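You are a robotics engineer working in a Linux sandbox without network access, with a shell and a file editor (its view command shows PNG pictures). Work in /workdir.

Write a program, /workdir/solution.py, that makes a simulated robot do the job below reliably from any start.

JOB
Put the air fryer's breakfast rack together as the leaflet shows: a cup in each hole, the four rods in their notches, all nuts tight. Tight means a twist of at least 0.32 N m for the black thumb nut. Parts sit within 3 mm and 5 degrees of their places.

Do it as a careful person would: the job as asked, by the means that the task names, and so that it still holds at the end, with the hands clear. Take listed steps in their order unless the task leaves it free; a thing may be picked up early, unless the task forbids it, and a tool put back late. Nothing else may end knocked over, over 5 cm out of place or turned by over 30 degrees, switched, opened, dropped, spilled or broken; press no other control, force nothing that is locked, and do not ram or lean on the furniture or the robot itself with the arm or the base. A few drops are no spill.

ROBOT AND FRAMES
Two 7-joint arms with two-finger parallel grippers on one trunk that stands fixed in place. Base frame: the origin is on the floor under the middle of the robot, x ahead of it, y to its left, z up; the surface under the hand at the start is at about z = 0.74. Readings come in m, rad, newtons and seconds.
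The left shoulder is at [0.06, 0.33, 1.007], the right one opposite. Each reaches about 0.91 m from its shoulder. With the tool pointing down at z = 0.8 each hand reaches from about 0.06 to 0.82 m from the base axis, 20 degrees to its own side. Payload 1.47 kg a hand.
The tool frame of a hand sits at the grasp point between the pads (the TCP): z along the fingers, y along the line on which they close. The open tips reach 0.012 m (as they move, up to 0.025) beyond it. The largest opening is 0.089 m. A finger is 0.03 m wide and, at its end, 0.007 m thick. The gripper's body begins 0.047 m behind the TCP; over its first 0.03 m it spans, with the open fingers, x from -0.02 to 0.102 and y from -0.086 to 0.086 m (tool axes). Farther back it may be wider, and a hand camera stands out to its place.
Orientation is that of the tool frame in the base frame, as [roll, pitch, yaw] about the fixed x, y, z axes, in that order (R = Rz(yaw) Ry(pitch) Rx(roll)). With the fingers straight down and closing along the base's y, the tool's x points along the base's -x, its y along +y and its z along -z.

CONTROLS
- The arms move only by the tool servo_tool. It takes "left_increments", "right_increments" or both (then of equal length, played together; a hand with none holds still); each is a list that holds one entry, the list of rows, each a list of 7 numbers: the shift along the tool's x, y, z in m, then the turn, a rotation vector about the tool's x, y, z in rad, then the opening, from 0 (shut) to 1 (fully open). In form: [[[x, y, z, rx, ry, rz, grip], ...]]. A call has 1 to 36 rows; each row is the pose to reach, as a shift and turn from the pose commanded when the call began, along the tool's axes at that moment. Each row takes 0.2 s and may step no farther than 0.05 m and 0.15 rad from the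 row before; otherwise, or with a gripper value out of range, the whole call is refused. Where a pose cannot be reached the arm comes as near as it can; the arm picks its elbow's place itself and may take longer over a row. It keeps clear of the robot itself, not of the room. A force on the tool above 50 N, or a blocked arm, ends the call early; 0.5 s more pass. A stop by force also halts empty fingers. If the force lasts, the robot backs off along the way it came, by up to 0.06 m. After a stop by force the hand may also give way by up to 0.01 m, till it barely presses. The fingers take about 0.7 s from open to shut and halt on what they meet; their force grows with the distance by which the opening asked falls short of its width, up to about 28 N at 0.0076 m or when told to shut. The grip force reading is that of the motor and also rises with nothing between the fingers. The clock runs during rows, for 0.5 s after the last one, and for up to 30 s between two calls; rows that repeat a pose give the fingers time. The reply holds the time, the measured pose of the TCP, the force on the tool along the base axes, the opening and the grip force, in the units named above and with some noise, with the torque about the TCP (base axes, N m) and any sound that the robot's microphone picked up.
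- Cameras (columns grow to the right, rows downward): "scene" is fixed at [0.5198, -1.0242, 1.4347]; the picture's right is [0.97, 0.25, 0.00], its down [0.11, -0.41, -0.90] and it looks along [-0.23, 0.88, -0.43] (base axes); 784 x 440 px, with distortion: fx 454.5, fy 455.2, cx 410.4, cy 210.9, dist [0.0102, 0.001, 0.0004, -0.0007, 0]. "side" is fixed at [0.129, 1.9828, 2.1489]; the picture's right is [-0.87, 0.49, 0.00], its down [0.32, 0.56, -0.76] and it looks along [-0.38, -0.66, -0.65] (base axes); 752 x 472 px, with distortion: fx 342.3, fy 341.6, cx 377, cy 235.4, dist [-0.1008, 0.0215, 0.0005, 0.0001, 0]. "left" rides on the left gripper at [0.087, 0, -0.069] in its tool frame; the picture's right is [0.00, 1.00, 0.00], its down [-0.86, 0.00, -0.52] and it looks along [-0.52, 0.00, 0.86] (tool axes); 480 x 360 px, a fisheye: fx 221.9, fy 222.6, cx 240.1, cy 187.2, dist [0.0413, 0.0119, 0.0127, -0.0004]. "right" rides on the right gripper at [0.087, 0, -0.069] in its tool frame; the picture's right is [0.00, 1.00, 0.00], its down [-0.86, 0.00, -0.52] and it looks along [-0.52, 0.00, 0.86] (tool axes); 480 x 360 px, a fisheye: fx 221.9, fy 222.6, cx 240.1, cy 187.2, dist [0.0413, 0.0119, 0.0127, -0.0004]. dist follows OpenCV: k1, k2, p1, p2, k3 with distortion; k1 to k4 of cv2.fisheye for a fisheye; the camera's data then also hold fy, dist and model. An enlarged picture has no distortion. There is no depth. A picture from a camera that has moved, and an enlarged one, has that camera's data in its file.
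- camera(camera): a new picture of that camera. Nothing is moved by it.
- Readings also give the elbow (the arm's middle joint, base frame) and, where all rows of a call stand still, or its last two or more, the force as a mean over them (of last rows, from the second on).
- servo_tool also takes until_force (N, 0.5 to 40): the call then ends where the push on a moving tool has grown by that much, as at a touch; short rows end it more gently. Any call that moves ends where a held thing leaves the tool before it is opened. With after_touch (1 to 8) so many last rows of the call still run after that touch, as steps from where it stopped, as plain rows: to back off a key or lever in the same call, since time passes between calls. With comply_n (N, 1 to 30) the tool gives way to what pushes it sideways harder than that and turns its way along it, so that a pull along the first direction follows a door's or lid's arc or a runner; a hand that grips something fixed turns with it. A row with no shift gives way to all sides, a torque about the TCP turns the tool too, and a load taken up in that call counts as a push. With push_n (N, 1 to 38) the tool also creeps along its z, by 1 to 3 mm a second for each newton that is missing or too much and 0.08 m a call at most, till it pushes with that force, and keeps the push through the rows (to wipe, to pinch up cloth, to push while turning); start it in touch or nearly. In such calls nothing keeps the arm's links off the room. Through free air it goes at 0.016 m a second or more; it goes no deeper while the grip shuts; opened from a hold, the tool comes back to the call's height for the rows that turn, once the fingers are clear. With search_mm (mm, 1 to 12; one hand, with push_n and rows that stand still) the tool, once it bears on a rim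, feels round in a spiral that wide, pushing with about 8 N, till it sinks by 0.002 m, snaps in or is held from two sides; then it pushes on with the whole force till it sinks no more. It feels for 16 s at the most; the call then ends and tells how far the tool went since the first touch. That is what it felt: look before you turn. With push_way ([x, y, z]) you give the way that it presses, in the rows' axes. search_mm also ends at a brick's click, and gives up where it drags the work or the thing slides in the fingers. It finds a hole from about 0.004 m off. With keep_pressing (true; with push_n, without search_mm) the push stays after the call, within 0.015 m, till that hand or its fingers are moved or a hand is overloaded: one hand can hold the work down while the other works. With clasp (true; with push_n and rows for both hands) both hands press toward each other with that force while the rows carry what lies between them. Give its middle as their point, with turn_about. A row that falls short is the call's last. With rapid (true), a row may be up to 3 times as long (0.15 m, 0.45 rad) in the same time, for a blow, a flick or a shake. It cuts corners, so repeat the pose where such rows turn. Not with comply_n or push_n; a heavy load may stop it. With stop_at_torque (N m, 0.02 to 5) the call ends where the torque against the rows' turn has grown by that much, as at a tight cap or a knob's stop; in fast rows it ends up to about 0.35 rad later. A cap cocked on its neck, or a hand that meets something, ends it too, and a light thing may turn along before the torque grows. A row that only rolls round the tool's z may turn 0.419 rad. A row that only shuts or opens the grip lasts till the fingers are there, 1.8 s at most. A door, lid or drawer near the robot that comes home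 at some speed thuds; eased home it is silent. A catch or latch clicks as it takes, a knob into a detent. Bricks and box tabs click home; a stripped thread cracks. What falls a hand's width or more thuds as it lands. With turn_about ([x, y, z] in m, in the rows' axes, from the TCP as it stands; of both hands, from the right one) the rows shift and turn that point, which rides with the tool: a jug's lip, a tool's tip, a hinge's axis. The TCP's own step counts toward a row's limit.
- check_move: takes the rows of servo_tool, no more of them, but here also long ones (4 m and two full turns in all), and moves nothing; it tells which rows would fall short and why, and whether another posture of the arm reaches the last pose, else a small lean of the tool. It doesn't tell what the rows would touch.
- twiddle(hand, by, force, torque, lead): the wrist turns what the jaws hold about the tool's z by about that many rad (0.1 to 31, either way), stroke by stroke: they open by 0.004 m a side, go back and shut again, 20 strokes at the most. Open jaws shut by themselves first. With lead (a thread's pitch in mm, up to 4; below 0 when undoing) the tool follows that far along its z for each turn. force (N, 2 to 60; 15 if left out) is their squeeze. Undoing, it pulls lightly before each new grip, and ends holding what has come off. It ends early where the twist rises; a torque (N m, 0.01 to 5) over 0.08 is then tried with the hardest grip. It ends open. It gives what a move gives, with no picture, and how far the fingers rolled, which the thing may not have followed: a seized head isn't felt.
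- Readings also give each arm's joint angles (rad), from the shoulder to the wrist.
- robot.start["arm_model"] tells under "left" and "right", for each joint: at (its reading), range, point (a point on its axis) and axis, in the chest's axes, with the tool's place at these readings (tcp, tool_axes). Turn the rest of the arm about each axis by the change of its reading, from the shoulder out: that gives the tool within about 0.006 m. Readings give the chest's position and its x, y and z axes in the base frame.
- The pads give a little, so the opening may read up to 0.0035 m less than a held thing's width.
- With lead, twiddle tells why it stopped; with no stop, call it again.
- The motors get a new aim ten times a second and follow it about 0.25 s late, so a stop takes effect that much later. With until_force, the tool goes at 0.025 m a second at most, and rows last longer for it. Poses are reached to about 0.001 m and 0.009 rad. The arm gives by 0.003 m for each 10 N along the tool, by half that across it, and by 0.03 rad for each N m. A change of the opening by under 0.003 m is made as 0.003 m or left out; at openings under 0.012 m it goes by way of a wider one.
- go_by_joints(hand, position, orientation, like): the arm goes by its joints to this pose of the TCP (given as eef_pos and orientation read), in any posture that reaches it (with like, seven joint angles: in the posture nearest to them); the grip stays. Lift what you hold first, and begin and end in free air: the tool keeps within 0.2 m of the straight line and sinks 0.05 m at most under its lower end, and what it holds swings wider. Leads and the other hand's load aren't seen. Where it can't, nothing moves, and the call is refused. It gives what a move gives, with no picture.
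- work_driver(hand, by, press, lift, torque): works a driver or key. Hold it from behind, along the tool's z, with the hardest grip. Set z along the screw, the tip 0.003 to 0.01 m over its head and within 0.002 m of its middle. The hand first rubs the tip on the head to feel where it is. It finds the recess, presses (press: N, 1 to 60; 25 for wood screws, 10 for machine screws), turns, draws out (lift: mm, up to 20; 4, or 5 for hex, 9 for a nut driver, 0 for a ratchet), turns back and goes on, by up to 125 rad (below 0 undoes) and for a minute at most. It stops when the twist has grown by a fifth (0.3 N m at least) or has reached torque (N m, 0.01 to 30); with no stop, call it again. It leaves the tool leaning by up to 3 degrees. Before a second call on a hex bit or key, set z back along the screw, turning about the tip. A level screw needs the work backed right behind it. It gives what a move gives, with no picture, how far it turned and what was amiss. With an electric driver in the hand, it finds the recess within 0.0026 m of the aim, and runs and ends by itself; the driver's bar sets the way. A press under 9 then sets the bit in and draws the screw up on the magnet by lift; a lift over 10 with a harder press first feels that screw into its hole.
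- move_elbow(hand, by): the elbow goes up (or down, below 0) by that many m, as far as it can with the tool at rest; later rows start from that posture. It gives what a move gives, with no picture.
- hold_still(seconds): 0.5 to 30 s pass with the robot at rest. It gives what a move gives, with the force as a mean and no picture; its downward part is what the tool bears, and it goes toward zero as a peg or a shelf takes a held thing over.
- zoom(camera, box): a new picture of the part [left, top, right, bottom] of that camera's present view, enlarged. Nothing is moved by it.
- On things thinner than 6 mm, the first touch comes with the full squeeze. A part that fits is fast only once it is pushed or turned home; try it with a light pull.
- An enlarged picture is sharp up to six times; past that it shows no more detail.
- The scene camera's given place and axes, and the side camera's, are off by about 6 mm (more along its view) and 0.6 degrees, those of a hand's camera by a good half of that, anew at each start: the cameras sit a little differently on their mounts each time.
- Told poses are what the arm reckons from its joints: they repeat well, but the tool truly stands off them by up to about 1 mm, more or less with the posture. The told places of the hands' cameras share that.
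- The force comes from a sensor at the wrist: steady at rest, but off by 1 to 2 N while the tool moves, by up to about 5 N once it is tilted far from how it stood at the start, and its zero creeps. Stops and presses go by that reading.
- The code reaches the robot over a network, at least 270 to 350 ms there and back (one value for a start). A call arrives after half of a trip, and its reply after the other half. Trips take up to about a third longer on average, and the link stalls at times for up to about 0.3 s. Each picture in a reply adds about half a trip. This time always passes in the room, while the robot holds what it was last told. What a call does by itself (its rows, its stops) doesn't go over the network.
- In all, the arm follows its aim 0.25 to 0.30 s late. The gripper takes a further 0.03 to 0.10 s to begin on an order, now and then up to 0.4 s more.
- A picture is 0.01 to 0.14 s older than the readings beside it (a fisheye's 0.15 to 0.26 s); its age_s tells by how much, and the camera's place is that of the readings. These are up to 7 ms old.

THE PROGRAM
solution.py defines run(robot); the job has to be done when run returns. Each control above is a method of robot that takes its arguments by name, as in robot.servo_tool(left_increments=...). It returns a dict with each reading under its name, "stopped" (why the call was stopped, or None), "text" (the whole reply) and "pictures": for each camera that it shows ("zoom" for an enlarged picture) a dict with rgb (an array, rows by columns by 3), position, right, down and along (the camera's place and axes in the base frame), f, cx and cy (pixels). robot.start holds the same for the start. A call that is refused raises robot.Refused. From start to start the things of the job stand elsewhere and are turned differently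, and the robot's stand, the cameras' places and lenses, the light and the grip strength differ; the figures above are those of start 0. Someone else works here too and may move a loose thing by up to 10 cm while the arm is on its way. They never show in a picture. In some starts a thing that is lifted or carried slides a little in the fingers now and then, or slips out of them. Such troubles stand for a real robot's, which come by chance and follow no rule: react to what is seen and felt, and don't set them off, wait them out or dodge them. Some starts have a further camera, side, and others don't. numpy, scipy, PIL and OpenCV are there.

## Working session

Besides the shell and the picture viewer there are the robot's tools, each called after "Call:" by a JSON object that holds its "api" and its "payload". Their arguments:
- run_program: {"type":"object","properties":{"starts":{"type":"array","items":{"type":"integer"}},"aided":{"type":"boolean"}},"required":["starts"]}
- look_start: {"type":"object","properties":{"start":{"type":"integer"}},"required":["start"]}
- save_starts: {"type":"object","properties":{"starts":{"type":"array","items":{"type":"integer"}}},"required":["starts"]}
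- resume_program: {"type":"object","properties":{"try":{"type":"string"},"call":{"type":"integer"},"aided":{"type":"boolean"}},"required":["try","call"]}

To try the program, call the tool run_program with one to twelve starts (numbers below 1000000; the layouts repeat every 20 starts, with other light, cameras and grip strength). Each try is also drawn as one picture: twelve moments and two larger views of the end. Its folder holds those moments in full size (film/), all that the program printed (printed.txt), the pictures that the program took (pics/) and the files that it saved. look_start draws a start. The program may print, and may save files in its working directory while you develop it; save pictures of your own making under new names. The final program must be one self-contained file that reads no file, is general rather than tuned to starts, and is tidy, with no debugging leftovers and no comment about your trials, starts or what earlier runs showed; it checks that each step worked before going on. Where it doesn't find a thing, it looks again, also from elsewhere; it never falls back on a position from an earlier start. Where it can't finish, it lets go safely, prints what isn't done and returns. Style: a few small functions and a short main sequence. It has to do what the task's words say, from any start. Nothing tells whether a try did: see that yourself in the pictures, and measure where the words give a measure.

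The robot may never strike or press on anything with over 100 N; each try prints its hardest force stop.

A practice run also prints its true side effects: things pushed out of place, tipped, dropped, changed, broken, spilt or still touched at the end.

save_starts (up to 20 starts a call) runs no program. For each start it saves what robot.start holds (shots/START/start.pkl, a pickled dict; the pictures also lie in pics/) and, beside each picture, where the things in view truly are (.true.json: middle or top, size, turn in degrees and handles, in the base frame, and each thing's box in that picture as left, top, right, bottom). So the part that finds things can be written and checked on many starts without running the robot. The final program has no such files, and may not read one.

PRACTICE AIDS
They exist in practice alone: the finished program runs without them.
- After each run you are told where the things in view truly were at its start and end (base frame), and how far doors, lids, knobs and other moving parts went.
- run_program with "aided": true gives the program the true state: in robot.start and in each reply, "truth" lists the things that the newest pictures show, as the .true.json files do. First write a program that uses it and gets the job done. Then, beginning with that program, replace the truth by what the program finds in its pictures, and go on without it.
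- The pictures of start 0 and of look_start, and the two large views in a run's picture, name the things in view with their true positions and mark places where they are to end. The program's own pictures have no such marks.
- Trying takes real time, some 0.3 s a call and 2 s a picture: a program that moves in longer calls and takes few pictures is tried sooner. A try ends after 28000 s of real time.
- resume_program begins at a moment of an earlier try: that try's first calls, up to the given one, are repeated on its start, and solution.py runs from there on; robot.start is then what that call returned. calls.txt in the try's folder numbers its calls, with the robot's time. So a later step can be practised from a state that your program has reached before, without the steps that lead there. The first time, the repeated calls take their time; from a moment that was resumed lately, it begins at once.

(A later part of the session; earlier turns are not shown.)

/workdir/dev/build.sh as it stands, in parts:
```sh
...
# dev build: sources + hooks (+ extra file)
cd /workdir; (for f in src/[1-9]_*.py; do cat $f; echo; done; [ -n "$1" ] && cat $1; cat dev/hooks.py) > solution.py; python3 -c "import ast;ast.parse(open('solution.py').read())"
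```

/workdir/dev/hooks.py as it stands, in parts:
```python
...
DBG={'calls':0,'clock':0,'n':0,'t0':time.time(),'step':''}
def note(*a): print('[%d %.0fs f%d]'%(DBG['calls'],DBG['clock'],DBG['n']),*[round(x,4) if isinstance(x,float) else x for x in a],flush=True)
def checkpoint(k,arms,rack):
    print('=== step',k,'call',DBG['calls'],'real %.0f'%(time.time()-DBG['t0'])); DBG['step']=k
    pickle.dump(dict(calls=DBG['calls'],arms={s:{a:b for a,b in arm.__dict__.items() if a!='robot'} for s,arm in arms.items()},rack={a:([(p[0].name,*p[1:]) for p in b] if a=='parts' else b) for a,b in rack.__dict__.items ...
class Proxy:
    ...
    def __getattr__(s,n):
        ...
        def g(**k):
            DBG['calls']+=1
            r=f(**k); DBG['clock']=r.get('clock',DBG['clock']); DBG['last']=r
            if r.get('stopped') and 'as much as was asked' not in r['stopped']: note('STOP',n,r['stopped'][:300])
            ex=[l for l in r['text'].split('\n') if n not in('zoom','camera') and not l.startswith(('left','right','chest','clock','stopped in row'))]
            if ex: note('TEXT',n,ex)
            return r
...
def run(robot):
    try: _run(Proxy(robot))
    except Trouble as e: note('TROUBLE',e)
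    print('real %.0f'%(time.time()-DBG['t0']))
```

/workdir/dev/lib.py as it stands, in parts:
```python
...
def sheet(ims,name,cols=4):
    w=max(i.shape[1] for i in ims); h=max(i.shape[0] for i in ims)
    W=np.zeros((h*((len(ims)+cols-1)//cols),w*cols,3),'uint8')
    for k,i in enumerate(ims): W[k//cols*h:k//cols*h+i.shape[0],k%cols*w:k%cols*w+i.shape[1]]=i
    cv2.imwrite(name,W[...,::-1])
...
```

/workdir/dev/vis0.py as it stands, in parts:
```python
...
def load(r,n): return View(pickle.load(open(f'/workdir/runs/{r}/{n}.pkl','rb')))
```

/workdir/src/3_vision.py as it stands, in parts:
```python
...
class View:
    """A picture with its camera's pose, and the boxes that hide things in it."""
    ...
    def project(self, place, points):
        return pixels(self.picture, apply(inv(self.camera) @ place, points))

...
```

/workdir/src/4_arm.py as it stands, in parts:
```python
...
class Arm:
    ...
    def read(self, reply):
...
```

```bash
cd /workdir; python3 - <<'EOF'
p='dev/hooks.py'; s=open(p).read()
s=s.replace("def note(*a): print('[%d %.0fs f%d]'%(DBG['calls'],DBG['clock'],DBG['n']),*[round(x,4) if isinstance(x,float) else x for x in a],flush=True)",
"LOG=open('log.txt','w')\ndef note(*a): print('[%d %.0fs f%d]'%(DBG['calls'],DBG['clock'],DBG['n']),*[str(round(x,4) if isinstance(x,float) else x).replace('np.float64','') for x in a],flush=True,file=LOG)")
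s=s.replace("print('=== step',k,'call',DBG['calls'],'real %.0f'%(time.time()-DBG['t0']))","note('=== step',k,'real %.0f'%(time.time()-DBG['t0']))")
s=s.replace("('left','right','chest','clock',","('left','right','chest','clock','head pan',")
s=s.replace("except Trouble as e: note('TROUBLE',e)","except Trouble as e: note('TROUBLE',e); print('TROUBLE',DBG['step'],e)")
open(p,'w').write(s)
EOF
cat >> dev/lib.py <<'EOF'
def kept(run,s,name):
    d=pickle.load(open(f'/workdir/runs/{run:03d}_start{s}/{name}.pkl','rb'))
    d['views']=[View({**p,'rgb':cv2.imdecode(p['rgb'],1)},c,sc) for p,c,sc in d['views']]; return d
S12=[0,1,2,3,4,5,6,7,10,12,17,19]
def ortho(v,c,half,z,cell=.0012):
    g=np.arange(-int(half/cell),int(half/cell)+1)*cell; x,y=np.meshgrid(c[0]+g,c[1]-g)
    return cv2.remap(v.picture['rgb'],v.project(np.eye(4),np.dstack([x,y,np.full_like(x,z)])).astype(np.float32),None,cv2.INTER_LINEAR)
EOF
cat > /tmp/o.py <<'EOF'
exec(open('/workdir/dev/lib.py').read())
sheet([kept(15,s,'s_mat')['views'][0].picture['rgb'][:290,60:420] for s in S12],'/tmp/m.png',4)
im=cv2.imread('/tmp/m.png'); cv2.imwrite('/tmp/m.png',cv2.resize(im,None,fx=1.3,fy=1.3,interpolation=cv2.INTER_CUBIC))
sheet([cv2.resize((255*(kept(15,s,n)['views'][0].picture['rgb'][90:390,90:390]/255.)**.6).astype('uint8'),None,fx=1,fy=1) for n in ('i_nut','z_nut1') for s in S12],'/tmp/n.png',6)
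EOF
python3 /tmp/o.py
```

```text
(no output)
```

View /tmp/m.png

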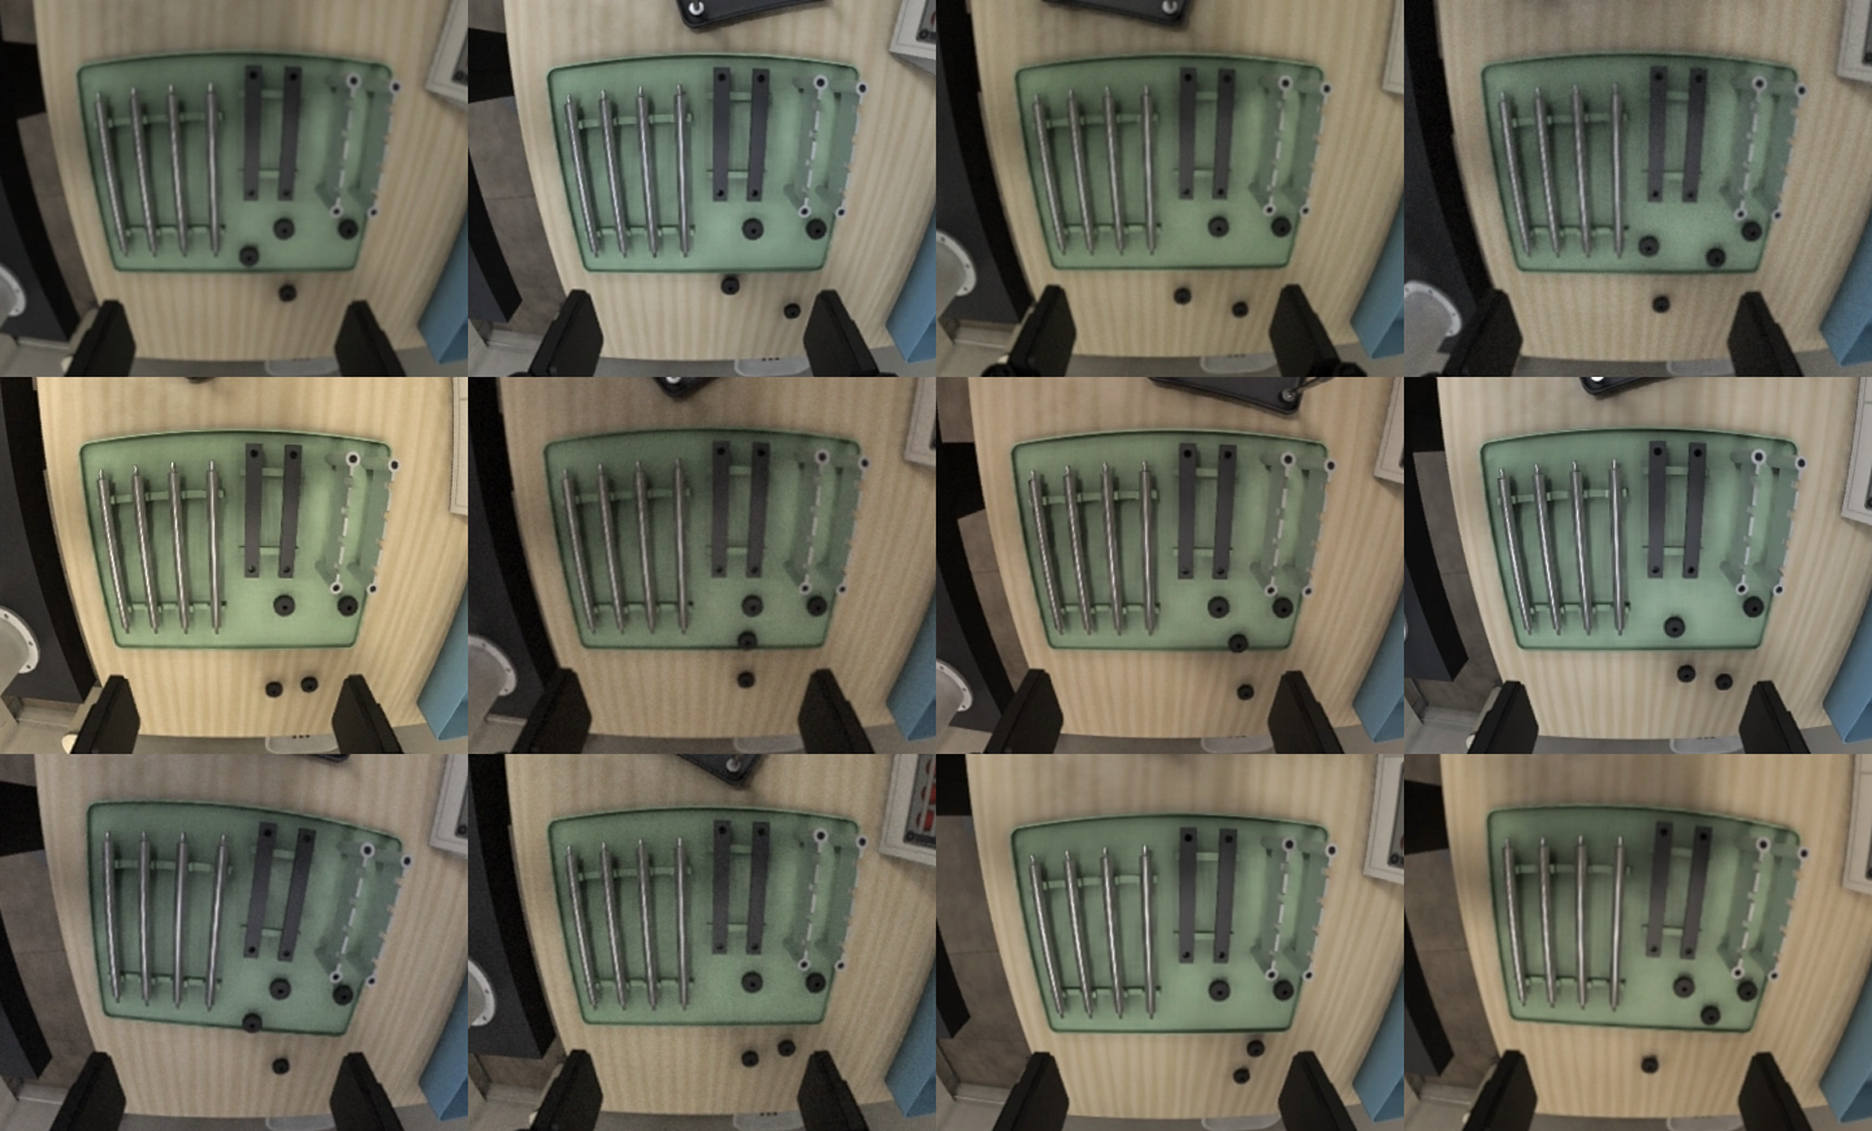

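View /tmp/n.png

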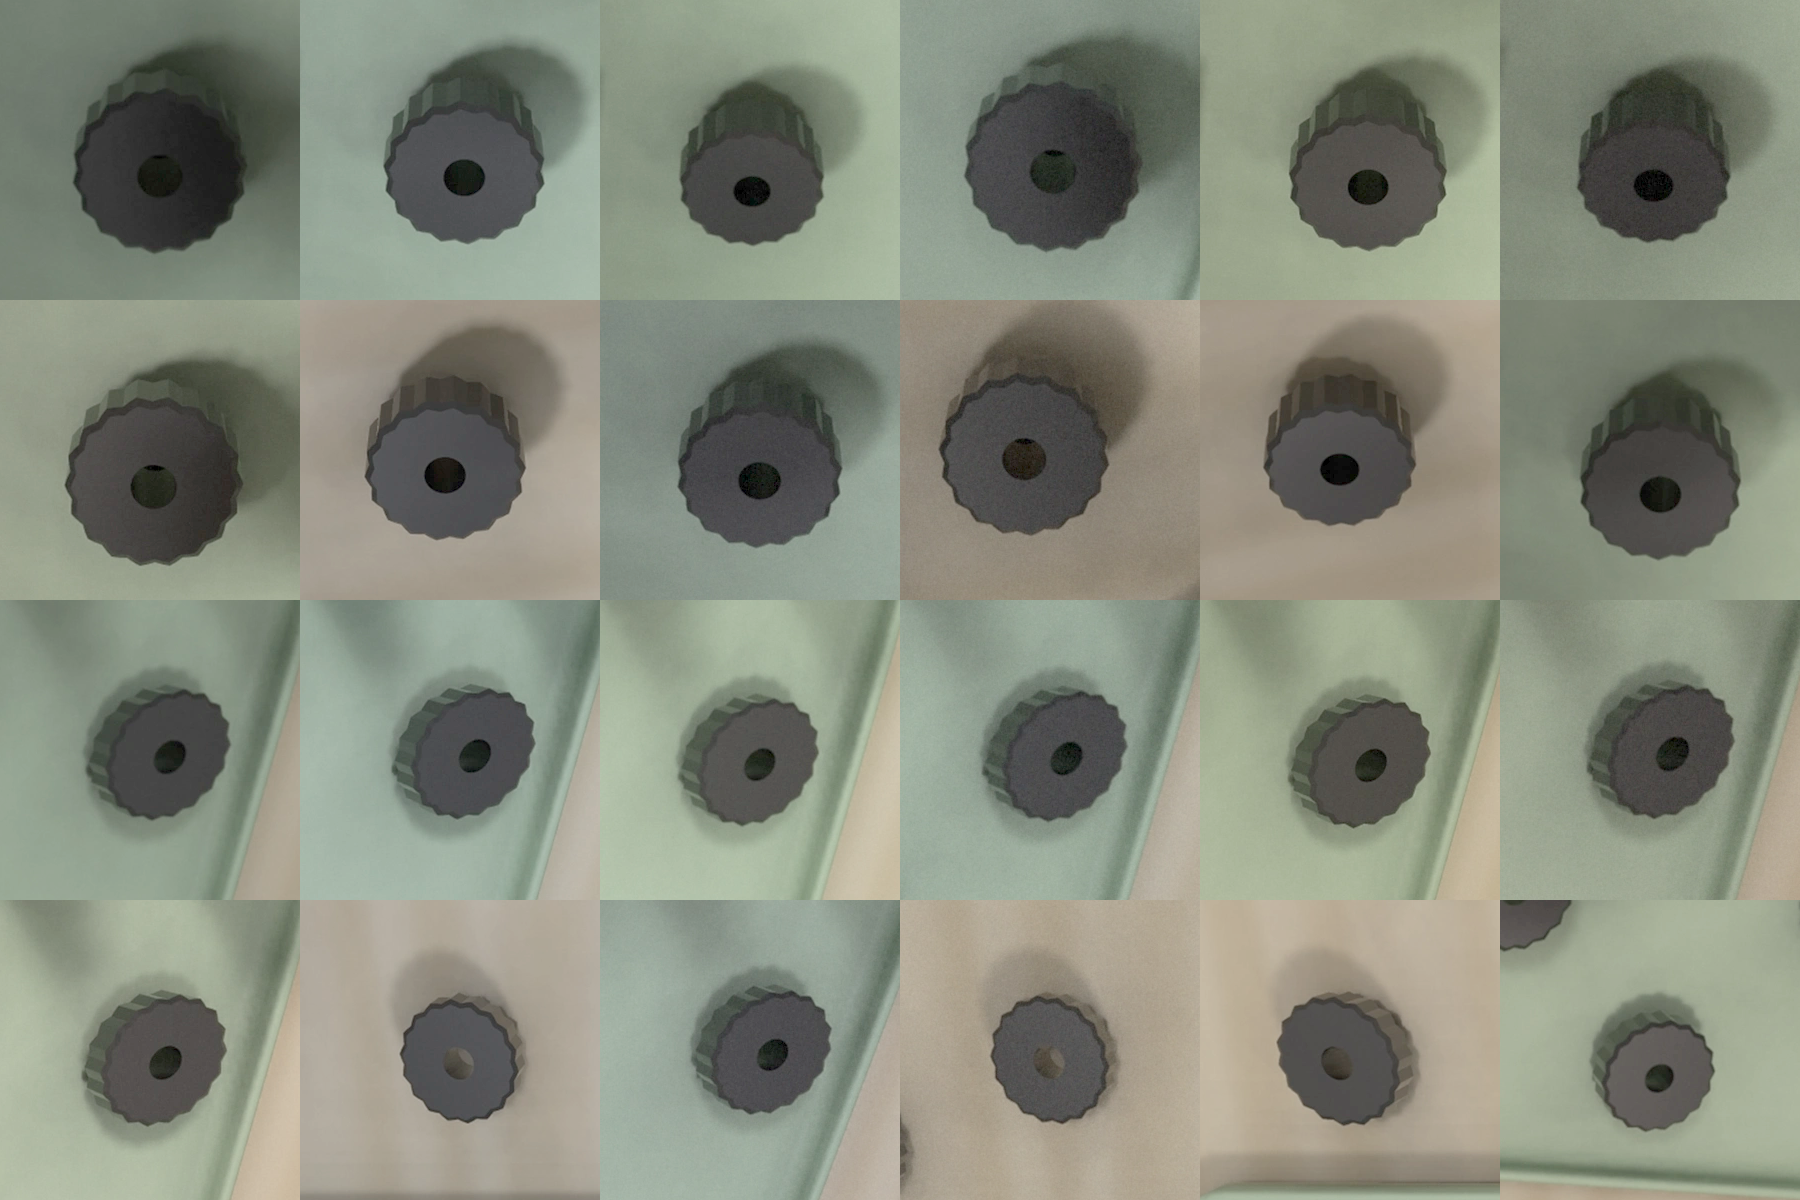

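```bash
cd /workdir; wc -l src/* dev/*; cat src/1_geometry.py src/2_shapes.py
```

```text
   71 src/1_geometry.py
  136 src/2_shapes.py
  196 src/3_vision.py
  110 src/4_arm.py
   47 src/5_parts.py
  292 src/6_steps.py
   52 dev/base.py
    3 dev/build.sh
   55 dev/hooks.py
   59 dev/lib.py
   16 dev/mont.py
   18 dev/ortho.py
    6 dev/res.sh
   69 dev/vis0.py
   27 dev/x_data.py
   13 dev/x_elbow.py
   27 dev/x_settle.py
 1197 total
"""Assembles the air fryer's breakfast rack in the leaflet's order.

Every part is a list of model edges. The hand cameras find a part by matching these edges,
measure how it sits in the fingers, and measure its place on the rack just before it goes in.

Poses are 4 x 4 matrices. A "hand" pose is the tool frame turned over, so that its z points up
and its x toward the camera when the fingers point down. A part's frame has z up, x along its
length and its origin in the middle of its top (a rod's: on its axis).
"""
from dataclasses import dataclass
from typing import Callable

import cv2
import numpy as np
from scipy.optimize import least_squares
from scipy.spatial.transform import Rotation

TABLE = 0.74
POST_X, POST_Y = 0.092, 0.060
PLATE_TOP, CUP_TOP, ROD_AXIS, FRAME_TOP, KEEPER_TOP, POST_TOP = 0.020, 0.034, 0.0765, 0.082, 0.090, 0.100
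POSTS = [(POST_X, POST_Y), (-POST_X, -POST_Y), (POST_X, -POST_Y), (-POST_X, POST_Y)]
CUP_HOLES = [(x, y) for x in (0.0, 0.054, -0.054) for y in (0.032, -0.032)]
NOTCHES = (-0.0405, -0.0135, 0.0135, 0.0405)
TRAY = (0.164, 0.129)  # half the length and width of either tray of parts
MAX_GAP = 0.0888


class Trouble(Exception):
    """A step went wrong."""


# ---------------------------------------------------------------- poses

def pose(x=0.0, y=0.0, z=0.0, yaw=0.0, pitch=0.0, roll=0.0):
    matrix = np.eye(4)
    matrix[:3, :3] = Rotation.from_euler("xyz", [roll, pitch, yaw]).as_matrix()
    matrix[:3, 3] = x, y, z
    return matrix


def twist(vector):
    """The pose made of a shift and a rotation vector."""
    matrix = pose(*vector[:3])
    matrix[:3, :3] = Rotation.from_rotvec(vector[3:]).as_matrix()
    return matrix


def untwist(matrix):
    return np.r_[matrix[:3, 3], Rotation.from_matrix(matrix[:3, :3]).as_rotvec()]


def apply(matrix, points):
    return np.asarray(points) @ matrix[:3, :3].T + matrix[:3, 3]


def heading(matrix):
    return np.arctan2(matrix[1, 0], matrix[0, 0])


def wrap(angle, period=2 * np.pi):
    return (angle + period / 2) % period - period / 2


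def apart(a, b):
    """The level distance of two poses."""
    return np.linalg.norm(a[:2, 3] - b[:2, 3])


inv = np.linalg.inv
FLIP = pose(roll=np.pi)

# ---------------------------------------------------------------- shapes
# An edge sample is [point, tangent, shade]. Shade is 1 where the tangent's left side (the inside
# of a loop) is the darker one, and 0 where that isn't known. "eye" is the camera in the part's frame.

def arc(centre, radius, count, shade=0, middle=0.0, half=np.pi):
    angle = middle + half * ((2 * np.arange(count) + 1) / count - 1)
    cos, sin, zero = np.cos(angle), np.sin(angle), np.zeros(count)
    return np.c_[centre + radius * np.c_[cos, sin, zero], -sin, cos, zero, zero + shade]


def line(start, end, count, shade=0):
    span = np.subtract(end, start)
    points = start + (np.arange(count)[:, None] + 0.5) / count * span
    return np.c_[points, np.tile([*span / np.linalg.norm(span), shade], (count, 1))]


def outline(half_x, half_y, z, count, shade=0, corner=0.0):
    x, y = half_x - corner, half_y - corner
    short = max(6, int(count * half_y / half_x))
    edges = [line((s * x, s * half_y, z), (-s * x, s * half_y, z), count, shade) for s in (1, -1)]
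    edges += [line((s * half_x, -s * y, z), (s * half_x, s * y, z), short, shade) for s in (1, -1)]
    if corner:
        edges += [arc((sx * x, sy * y, z), corner, 3, shade, np.arctan2(sy, sx), np.pi / 4)
                  for sx in (1, -1) for sy in (1, -1)]
    return np.vstack(edges)


def barrel(eye, start, end, radius, count):
    """The two contour lines of a cylinder."""
    axis = np.subtract(end, start) / np.linalg.norm(np.subtract(end, start))
    toward = eye - start - axis * ((eye - start) @ axis)
    distance = np.linalg.norm(toward) + 1e-9
    cos = min(radius / distance, 0.99)
    side = np.sqrt(1 - cos ** 2) * np.cross(axis, toward)
    shifts = [radius / distance * (cos * toward + s * side) for s in (1, -1)]
    return np.vstack([line(start + shift, end + shift, count) for shift in shifts])


def cone(eye, top, bottom, height, count, shade=0):
    """The contour of an upright cone with these radii, and the near side of its rim."""
    toward = np.arctan2(eye[1], eye[0])
    half = np.arccos(min((top + (top - bottom) * eye[2] / height) / (np.hypot(*eye[:2]) + 1e-9), 1.0))
    edges = [arc((0, 0, 0), top, count, shade, toward + np.pi, np.pi - half)]
    if half > 0.4:
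        edges += [arc((0, 0, -height), bottom, count * 2 // 3, shade, toward, half),
                  arc((0, 0, 0), top, count // 2, 0, toward, half)]
        for angle in (toward + half, toward - half):
            way = np.array([np.cos(angle), np.sin(angle), 0])
            edges.append(line(top * way, bottom * way - (0, 0, height), count // 4))
    return np.vstack(edges)


def post_edges(eye, x=0.0, y=0.0):
    return np.vstack([arc((x, y, POST_TOP), 0.002, 16),
                      barrel(eye, (x, y, 0.091), (x, y, 0.099), 0.003, 7),
                      barrel(eye, (x, y, 0.084), (x, y, 0.090), 0.003, 3),
                      barrel(eye, (x, y, 0.030), (x, y, 0.080), 0.003, 10)])


def tray_edges(eye):
    return outline(*TRAY, 0, 40, 0, 0.012)


def rim_edges(eye):
    return outline(0.1067, 0.0736, 0.0123, 30, 1, 0.011)


def base_edges(eye):
    collars = [arc((x, y, 0.0182), 0.0064, 20) for x, y in POSTS]
    return np.vstack([rim_edges(eye), *collars, *(post_edges(eye, x, y) for x, y in POSTS)])


def plate_edges(eye):
    return np.vstack([outline(0.102, 0.070, 0, 30), *(arc((x, y, 0), 0.0039, 14) for x, y in POSTS),
                      *(arc((x, y, 0), 0.0208, 32) for x, y in CUP_HOLES)])


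def cup_edges(eye):
    return np.vstack([cone(eye, 0.022, 0.0171, 0.030, 36), arc((0, 0, 0.0011), 0.0205, 30)])


def frame_edges(eye):
    edges = []
    for s in (1, -1):
        x = s * POST_Y
        edges += [arc((x, 0, 0), 0.0065, 24), arc((x, 0, 0), 0.0036, 20, 1),
                  barrel(eye, (x, 0, -0.003), (x, 0, -0.061), 0.0065, 8)]
        if np.hypot(eye[0] - x, eye[1]) > 0.012:
            edges.append(arc((x, 0, -0.062), 0.0065, 8, 0, np.arctan2(eye[1], eye[0] - x), 1.1))
        for start, end in ((0.0, 0.0083), (0.0187, 0.0353), (0.0457, 0.053)):
            edges += [line((s * start, y, 0), (s * end, y, 0), int(400 * (end - start))) for y in (0.0015, -0.0015)]
    edges += [line((x + s, -0.0012, 0), (x + s, 0.0012, 0), 2) for x in NOTCHES for s in (0.0051, -0.0051)]
    return np.vstack(edges)


def rod_edges(eye):
    edges = [barrel(eye, (-0.087, 0, 0), (0.087, 0, 0), 0.006, 30)]
    toward = np.arctan2(eye[1], eye[2])
    for s in (1, -1):
        edges.append(barrel(eye, (s * 0.091, 0, 0), (s * 0.098, 0, 0), 0.0025, 5))
        for x, radius, count in ((0.0885, 0.006, 14), (0.099, 0.0025, 8)):
            edges.append(arc((0, 0, s * x), radius, count, 0, toward, 1.2)[:, [2, 1, 0, 5, 4, 3, 6]])
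    return np.vstack(edges)


def keeper_edges(eye):
    return np.vstack([outline(0.070, 0.008, 0, 30), *(arc((x, 0, 0), 0.004, 24) for x in (POST_Y, -POST_Y))])


def nut_edges(eye):
    return np.vstack([cone(eye, 0.0116, 0.0116, 0.010, 32, 1), arc((0, 0, 0), 0.003, 20, 1)])


def squashed(shape, share):
    return lambda eye: shape(eye) * (1, share, 1, 1, share, 1, 1)


def block(x, y, z):
    """A box from its three spans, as its two far corners; it hides what lies behind it."""
    return np.sort(np.array([x, y, z], float), axis=1).T


def tip_reach(gap):
    """How far the fingertips reach beyond the grasp point."""
    return np.interp(gap, [0, 0.013, 0.027, 0.044, 0.062, MAX_GAP], [0.0243, 0.025, 0.025, 0.0235, 0.0206, 0.012])


def gripper_blocks(gap):
    tip, face = -tip_reach(gap), gap / 2
    blocks = [block((-0.03, 0.024), (-0.06, 0.06), (0.044, 0.06))]
    for s in (1, -1):
        blocks += [block((-0.016, 0.016), (s * (face - 0.0005), s * (face + 0.008)), (tip - 0.001, tip + 0.04)),
                   block((-0.009, 0.009), (s * face, s * (face + 0.014)), (tip + 0.006, tip + 0.045)),
                   block((-0.015, 0.015), (s * face, s * (face + 0.04)), (tip + 0.04, 0.06))]
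    return blocks
```

```bash
cd /workdir; cat src/3_vision.py src/4_arm.py
```

```text
# ---------------------------------------------------------------- vision

def camera_pose(picture):
    matrix = pose(*picture["position"])
    axes = np.c_[picture["right"], picture["down"], picture["along"]]
    matrix[:3, :3] = Rotation.from_matrix(axes).as_matrix()
    return matrix


def pixels(lens, points):
    """Where points, given in the camera's frame, show in its picture."""
    flat, depth = points[..., :2], np.maximum(points[..., 2:], 1e-4)
    if lens.get("model") == "fisheye":
        radius = np.linalg.norm(flat, axis=-1, keepdims=True) + 1e-12
        angle = np.arctan2(radius, depth)
        flat = flat / radius * angle * np.polyval([*lens["dist"][::-1], 1], angle ** 2)
    else:
        flat = flat / depth
    return flat * (lens["f"], lens.get("fy", lens["f"])) + (lens["cx"], lens["cy"])


def gradients(image):
    """The colour gradients along x and y, and the strength from which one counts as an edge."""
    smooth = cv2.GaussianBlur(16 * np.sqrt(image.astype(np.float32) + 4), (0, 0), 0.9)
    gx, gy = (cv2.Sobel(smooth, -1, dx, 1 - dx, scale=1 / 8) for dx in (1, 0))
    grain = np.sqrt((gx ** 2 + gy ** 2).sum(axis=2))[image.max(axis=2) > 0]
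    return gx, gy, float(np.clip(1.5 * np.median(grain), 0.8, 3.0)) if grain.size else 3.0


def edge_maps(gx, gy, floor, spread):
    """Edge strength from 0 to 1: 16 maps by the way that it gets lighter, then 8 for either way."""
    xx, xy, yy = (gx * gx).sum(axis=2), (gx * gy).sum(axis=2), (gy * gy).sum(axis=2)
    light_x, light_y = gx.sum(axis=2), gy.sum(axis=2)
    kernel = cv2.getStructuringElement(cv2.MORPH_ELLIPSE, (2 * spread + 1,) * 2)
    maps = np.empty((24, *xx.shape), np.float32)
    for k in range(8):
        cos, sin = np.float32(np.cos(k * np.pi / 8)), np.float32(np.sin(k * np.pi / 8))
        across = np.maximum(cos * cos * xx + 2 * cos * sin * xy + sin * sin * yy, 0)
        edge = np.maximum(np.sqrt(across) - np.sqrt(np.maximum(xx + yy - across, 0)) - floor / 2, 0)
        edge /= edge + 2 * floor
        rising = cos * light_x + sin * light_y > 0
        for index, strength in ((k, edge * rising), (k + 8, edge * ~rising), (k + 16, edge)):
            maps[index] = cv2.GaussianBlur(cv2.dilate(strength, kernel), (0, 0), 0.6 * spread)
    return maps


def map_index(normal, shade):
    way = np.round(np.arctan2(normal[:, 1], normal[:, 0]) * 8 / np.pi).astype(int)
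    return np.where(shade > 0, way % 16, 16 + way % 8)


class View:
    """A picture with its camera's pose, and the boxes that hide things in it."""

    def __init__(self, picture, camera, screens=()):
        self.picture, self.camera, self.screens = picture, camera, list(screens)
        self.gx, self.gy, self.floor = gradients(picture["rgb"])
        self.size = np.array(self.gx.shape[1::-1])

    def project(self, place, points):
        return pixels(self.picture, apply(inv(self.camera) @ place, points))

    def hidden(self, points):
        """Which points of the base frame lie behind a box."""
        hidden = np.zeros(len(points), bool)
        for place, blocks in self.screens:
            eye = apply(inv(place), self.camera[:3, 3])
            rays = apply(inv(place), points) - eye + 1e-12
            crossing = (np.array(blocks) - eye)[:, :, None] / rays
            enter, leave = crossing.min(axis=1).max(axis=2), crossing.max(axis=1).min(axis=2)
            hidden |= ((enter < leave) & (leave > 0) & (enter < 0.995)).any(axis=0)
        return hidden

    def edges(self, shape, place):
        """A shape's visible edge samples: their points, pixels, normals in the picture and shades."""
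        edges = shape(apply(inv(place), self.camera[:3, 3]))
        at = self.project(place, edges[:, :3])
        tangent = self.project(place, edges[:, :3] + 1e-5 * edges[:, 3:6]) - at
        normal = tangent[:, ::-1] * (-1, 1) / (np.linalg.norm(tangent, axis=1, keepdims=True) + 1e-12)
        shown = ((at > 3) & (at < self.size - 4)).all(axis=1) & ~self.hidden(apply(place, edges[:, :3]))
        return edges[shown, :3], at[shown], normal[shown], edges[shown, 6]

    def scale(self, place, points):
        """Pixels to the metre at these points."""
        return self.picture["f"] / np.median(apply(inv(self.camera) @ place, points)[:, 2])

    def match(self, at, normal, shade, window):
        """How far along each normal the picture has its edge, and how sure that edge is."""
        steps = np.arange(-round(2 * window) - 2, round(2 * window) + 3) / 2
        slope = 0
        for aside in (-1.5, 0, 1.5):
            grid = (at + aside * normal[:, ::-1] * (1, -1))[:, None] + steps[:, None] * normal[:, None]
            gx, gy = (cv2.remap(g, grid.astype(np.float32), None, cv2.INTER_LINEAR) for g in (self.gx, self.gy))
            slope = slope + (gx * normal[:, None, :1] + gy * normal[:, None, 1:]) / 3
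        strength = np.linalg.norm(slope, axis=2) * ((slope.sum(axis=2) > 0) | (shade[:, None] == 0))
        middle = strength[:, 2:-2]
        peak = (middle > strength[:, 1:-3]) & (middle >= strength[:, 3:-1]) & (middle > self.floor)
        sureness = peak * middle / (middle + 3 * self.floor)
        best = np.argmax(sureness * np.exp(-0.8 * (steps[2:-2] / window) ** 2), axis=1)
        rows = np.arange(len(at))
        before, top, after = (strength[rows, best + k] for k in (0, 2, 4))
        fine = np.clip((after - before) / np.maximum(2 * (2 * top - before - after), 1e-6), -0.5, 0.5)
        return steps[best + 2] + fine, sureness[rows, best]


def refine(views, shape, start, prior, slack, windows):
    """Pulls a shape's edges onto those of the views. Returns its pose and the share that matches."""
    place, share = start, 0.0
    for window in windows:
        rows = []
        for view in views:
            points, at, normal, shade = view.edges(shape, place)
            if len(points):
                scale = view.scale(place, points)
                reach = np.clip(window * scale, 2.5, 25)
                moves = [((view.project(place @ twist(1e-5 * way), points) - at) * normal).sum(axis=1) / 1e-5
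                         for way in np.eye(6)]
                rows.append(np.c_[(*moves, *view.match(at, normal, shade, reach),
                                   np.tile([max(0.6, reach / 4), 0.8 + 0.00015 * scale], (len(at), 1)))])
        if sum(map(len, rows)) < 12:
            return start, 0.0
        rows = np.vstack(rows)
        slopes, (offset, sureness, soft, near) = rows[:, :6] * slack, rows[:, 6:].T
        strayed, step = untwist(inv(prior) @ place) / slack, np.zeros(6)
        for _ in range(5):
            weight = 0.15 * sureness / soft ** 2 / (1 + ((offset - slopes @ step) / soft) ** 2)
            step = np.linalg.solve(slopes.T * weight @ slopes + np.eye(6), slopes.T * weight @ offset - strayed)
        place = place @ twist(step * slack)
        share = np.mean((sureness > 0) & (abs(offset - slopes @ step) < near))
    return place, share


def fit(views, shape, guess, slack, tries=4):
    """The best pose of a shape within the slack (3 shifts, 3 turns, in its axes) round a guess."""
    slack = np.maximum(slack, 1e-6)
    trials = np.random.default_rng(0).uniform(-1, 1, (5000, 6)) * slack
    trials[:1500] *= np.linspace(0, 0.6, 1500)[:, None]
    turns = Rotation.from_rotvec(trials[:, 3:]).as_matrix()
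    score, grain = np.zeros(len(trials)), max(slack[:3].max() / 8, 0.0004)
    for view in views:
        points, _, normal, shade = (a[::2] for a in view.edges(shape, guess))
        if len(points):
            maps = edge_maps(view.gx, view.gy, view.floor, int(np.clip(grain * view.scale(guess, points), 1, 12)))
            at = view.project(guess, points @ turns.transpose(0, 2, 1) + trials[:, None, :3])
            at = np.clip(at + 0.5, 0, view.size - 1).astype(int)
            score += maps[map_index(normal, shade), at[..., 1], at[..., 0]].sum(axis=1)
    fits = []
    for _ in range(tries):
        best = trials[np.argmax(score)]
        score[(abs(trials - best)[:, :3].max(axis=1) < 2 * grain)] -= score.max() * 0.1
        windows = np.r_[2.0, 1.5, 1.0, 0.7] * grain
        fits.append(refine(views, shape, guess @ twist(best), guess, slack, [*windows, 0.0005, 0.0004, 0.0003]))
    return max(fits, key=lambda found: found[1])


def template(shape, cell):
    """A shape's top edges in three groups: its long sides, its ends, and where its sides must not go on."""
    edges = shape(np.array([0, 0, 10.0]))
    edges = edges[(abs(edges[:, 5]) < 0.1) & (abs(edges[:, 2] - edges[0, 2]) < 0.0065)]
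    edges = edges[np.unique(np.round(edges[:, :2] / (2 * cell)), axis=0, return_index=True)[1]]
    end = edges[:, 0].max()
    long = (abs(edges[:, 3]) > 0.999) & (abs(edges[:, 0]) < 0.7 * end)
    if long.sum() < 8:
        return edges, edges, edges[:0]
    side = abs(edges[long, 1]).max()
    beyond = [line((s * (end + 0.002), y, 0), (s * (end + 0.014), y, 0), 4) for s in (1, -1) for y in (side, -side)]
    return edges[long], edges[~long], np.vstack(beyond)


def scan(view, shape, level, middle, span, yaws, paint=None):
    """Searches a level plane for a shape. Returns (score, pose) of its likeliest places."""
    cell = 0.0012
    groups = template(shape, cell)
    half, border = int(span / cell), int(np.hypot(*np.vstack(groups)[:, :2].T).max() / cell) + 2
    grid = np.arange(-half - border, half + border + 1) * cell
    x, y = np.meshgrid(middle[0] + grid, middle[1] - grid)
    at = view.project(np.eye(4), np.dstack([x, y, np.full_like(x, TABLE + level)])).astype(np.float32)
    image = cv2.remap(view.picture["rgb"], at, None, cv2.INTER_LINEAR)
    maps, size, inner = edge_maps(*gradients(image), 1), 2 * half + 1, np.s_[border:-border, border:-border]
    best, best_yaw = np.zeros((2, size, size), np.float32)
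    for yaw in yaws:
        means = np.zeros((3, size, size), np.float32)
        for mean, edges in zip(means, groups):
            points, tangent = (apply(pose(yaw=yaw), part)[:, :2] * (1, -1) for part in (edges[:, :3], edges[:, 3:6]))
            index = map_index(tangent[:, ::-1] * (-1, 1), edges[:, 6])
            for k, (column, row) in zip(index, np.round(points / cell).astype(int) + border):
                mean += maps[k, row:row + size, column:column + size]
            mean /= max(len(edges), 1)
        score = np.sqrt(means[0] * np.maximum(means[1] - 0.7 * means[2], 0))
        best_yaw[score > best] = yaw
        best = np.maximum(best, score)
    if paint:
        best *= paint(image.astype(np.float32))[inner]
    peaks = (best >= cv2.dilate(best, np.ones((17, 17)))) & (best > 0.1)
    hits = sorted(zip(best[peaks], x[inner][peaks], y[inner][peaks], best_yaw[peaks]), reverse=True)
    return [(score, pose(x, y, TABLE + level, yaw)) for score, x, y, yaw in hits[:12]]
# ---------------------------------------------------------------- arms

class Arm:
    """One arm with its gripper and its hand camera."""

    def __init__(self, robot, side):
        self.robot, self.side = robot, side
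        self.sign = 1 if side == "left" else -1
        self.shoulder = np.add(robot.start["arm_model"][side]["point"][0], robot.start["chest position"])
        self.read(robot.start)
        self.aim, self.opening = self.pose.copy(), MAX_GAP
        self.lens = robot.start["pictures"][side]
        self.told_mount = self.mount = inv(self.pose) @ camera_pose(self.lens)
        self.tray = None

    def read(self, reply):
        roll, pitch, yaw = reply[self.side + "_orientation"]
        self.pose = pose(*reply[self.side + "_eef_pos"], yaw, pitch, roll) @ FLIP
        self.gap = reply[self.side + "_finger_gap"]
        self.squeeze = reply[self.side + "_gripper_force"]
        self.force = np.array(reply[self.side + "_ft_force"])
        self.torque = np.array(reply[self.side + "_ft_torque"])
        return reply

    def bearing(self, hand):
        return np.arctan2(*(hand[:2, 3] - self.shoulder[:2])[::-1])

    def turn(self, hand):
        """The wrist's turn from the middle of its range in this hand pose."""
        return wrap(heading(hand) - self.bearing(hand))

    def reachable(self, hand):
        """This hand pose, drawn toward the shoulder if it lies beyond the arm's reach."""
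        hand, way = hand.copy(), hand[:2, 3] - self.shoulder[:2]
        reach = 0.064 + np.sqrt(0.648 ** 2 - (hand[2, 3] + 0.247 - self.shoulder[2]) ** 2)
        hand[:2, 3] += way * (np.clip(np.linalg.norm(way), 0.2, reach) / np.linalg.norm(way) - 1)
        return hand

    def swing(self, hand):
        """Goes through free air by the joints, into the posture with the elbow on top."""
        like = [-self.sign * self.bearing(hand), 0, 0, 2, 0, 1.1, self.sign * self.turn(hand)]
        angles = Rotation.from_matrix((hand @ FLIP)[:3, :3]).as_euler("xyz")
        reply = self.robot.go_by_joints(hand=self.side, position=hand[:3, 3].tolist(), orientation=angles.tolist(),
                                        like=list(map(float, like)))
        self.aim = hand
        return self.ended(reply)

    def ended(self, reply):
        """Takes in the reply to a move. Returns why it was stopped, or None."""
        self.read(reply)
        if reply["stopped"] or apart(self.pose, self.aim) > 0.004:
            self.aim = self.pose.copy()
        return reply["stopped"]

    def go(self, *targets, step=0.04, rest=0, **options):
        """Moves through these hand poses in straight lines. Returns why it was stopped, or None."""
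        poses = []
        for start, end in zip((self.aim, *targets), targets):
            move = untwist(inv(start) @ end)
            count = int(max(np.linalg.norm(move[:3]) / step, np.linalg.norm(move[3:]) / min(10 * step, 0.14))) + 1
            poses += [start @ twist(move * k / count) for k in range(1, count + 1)]
        poses += [poses[-1] if poses else self.aim] * rest
        for first in range(0, len(poses), 36):
            batch = poses[first:first + 36]
            rows = [[*map(float, untwist(FLIP @ inv(self.aim) @ hand @ FLIP)), self.opening / MAX_GAP] for hand in batch]
            self.aim = batch[-1]
            stopped = self.ended(self.robot.servo_tool(**{self.side + "_increments": [rows]}, **options))
            if stopped:
                return stopped
        return None

    def arrive(self, target, within=0.0005):
        """Comes down to a pose with a last step that is too large for the servo to round off."""
        for _ in range(3):
            self.go(target @ pose(z=0.005, yaw=0.03), target, rest=1, step=0.02)
            error = untwist(inv(target) @ self.pose)
            if np.linalg.norm(error[:2]) + 0.06 * abs(error[5]) < within:
                return
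            self.aim = self.aim @ twist(0.5 * error)

    def jaws(self, gap):
        self.opening = float(np.clip(gap, 0, MAX_GAP))
        for _ in range(4):
            before = self.gap
            self.go(rest=2)
            note("jaws", gap, self.gap, self.squeeze)
            if abs(self.gap - before) < 0.0003 or abs(self.gap - self.opening) < 0.001:
                return

    def view(self, picture, screens):
        camera = camera_pose(picture) @ inv(self.told_mount) @ self.mount
        return View(picture, camera, [(self.pose, gripper_blocks(self.gap)), *screens])

    def look(self, screens=()):
        return self.view(self.robot.camera(camera=self.side)["pictures"][self.side], screens)

    def zoom(self, points, margin=0.012, screens=()):
        """An enlarged view of these points of the base frame."""
        seen = apply(inv(self.pose @ self.mount), points)
        depth = np.maximum(seen[:, 2:], 0.3 * np.linalg.norm(seen, axis=1, keepdims=True))
        low, high = ((seen[:, :2] - margin) / depth).min(axis=0), ((seen[:, :2] + margin) / depth).max(axis=0)
        low, high = np.clip([low, high], -1.3, 1.3)
        middle, half = (low + high) / 2, max(0.19, (high - low).max() / 2)
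        corners = pixels(self.lens, np.array([[*(middle + half * np.array(way)), 1]
                                              for way in ((-1, -1), (1, -1), (-1, 1), (1, 1))]))
        size = np.array(self.lens["rgb"].shape[1::-1])
        low = np.clip([corners[[0, 2], 0].max(), corners[[0, 1], 1].max()], 0, size - 24)
        high = np.clip([corners[[1, 3], 0].min(), corners[[2, 3], 1].min()], low + 24, size)
        reply = self.robot.zoom(camera=self.side, box=[int(round(side)) for side in (*low, *high)])
        return self.view(reply["pictures"]["zoom"], screens)
```

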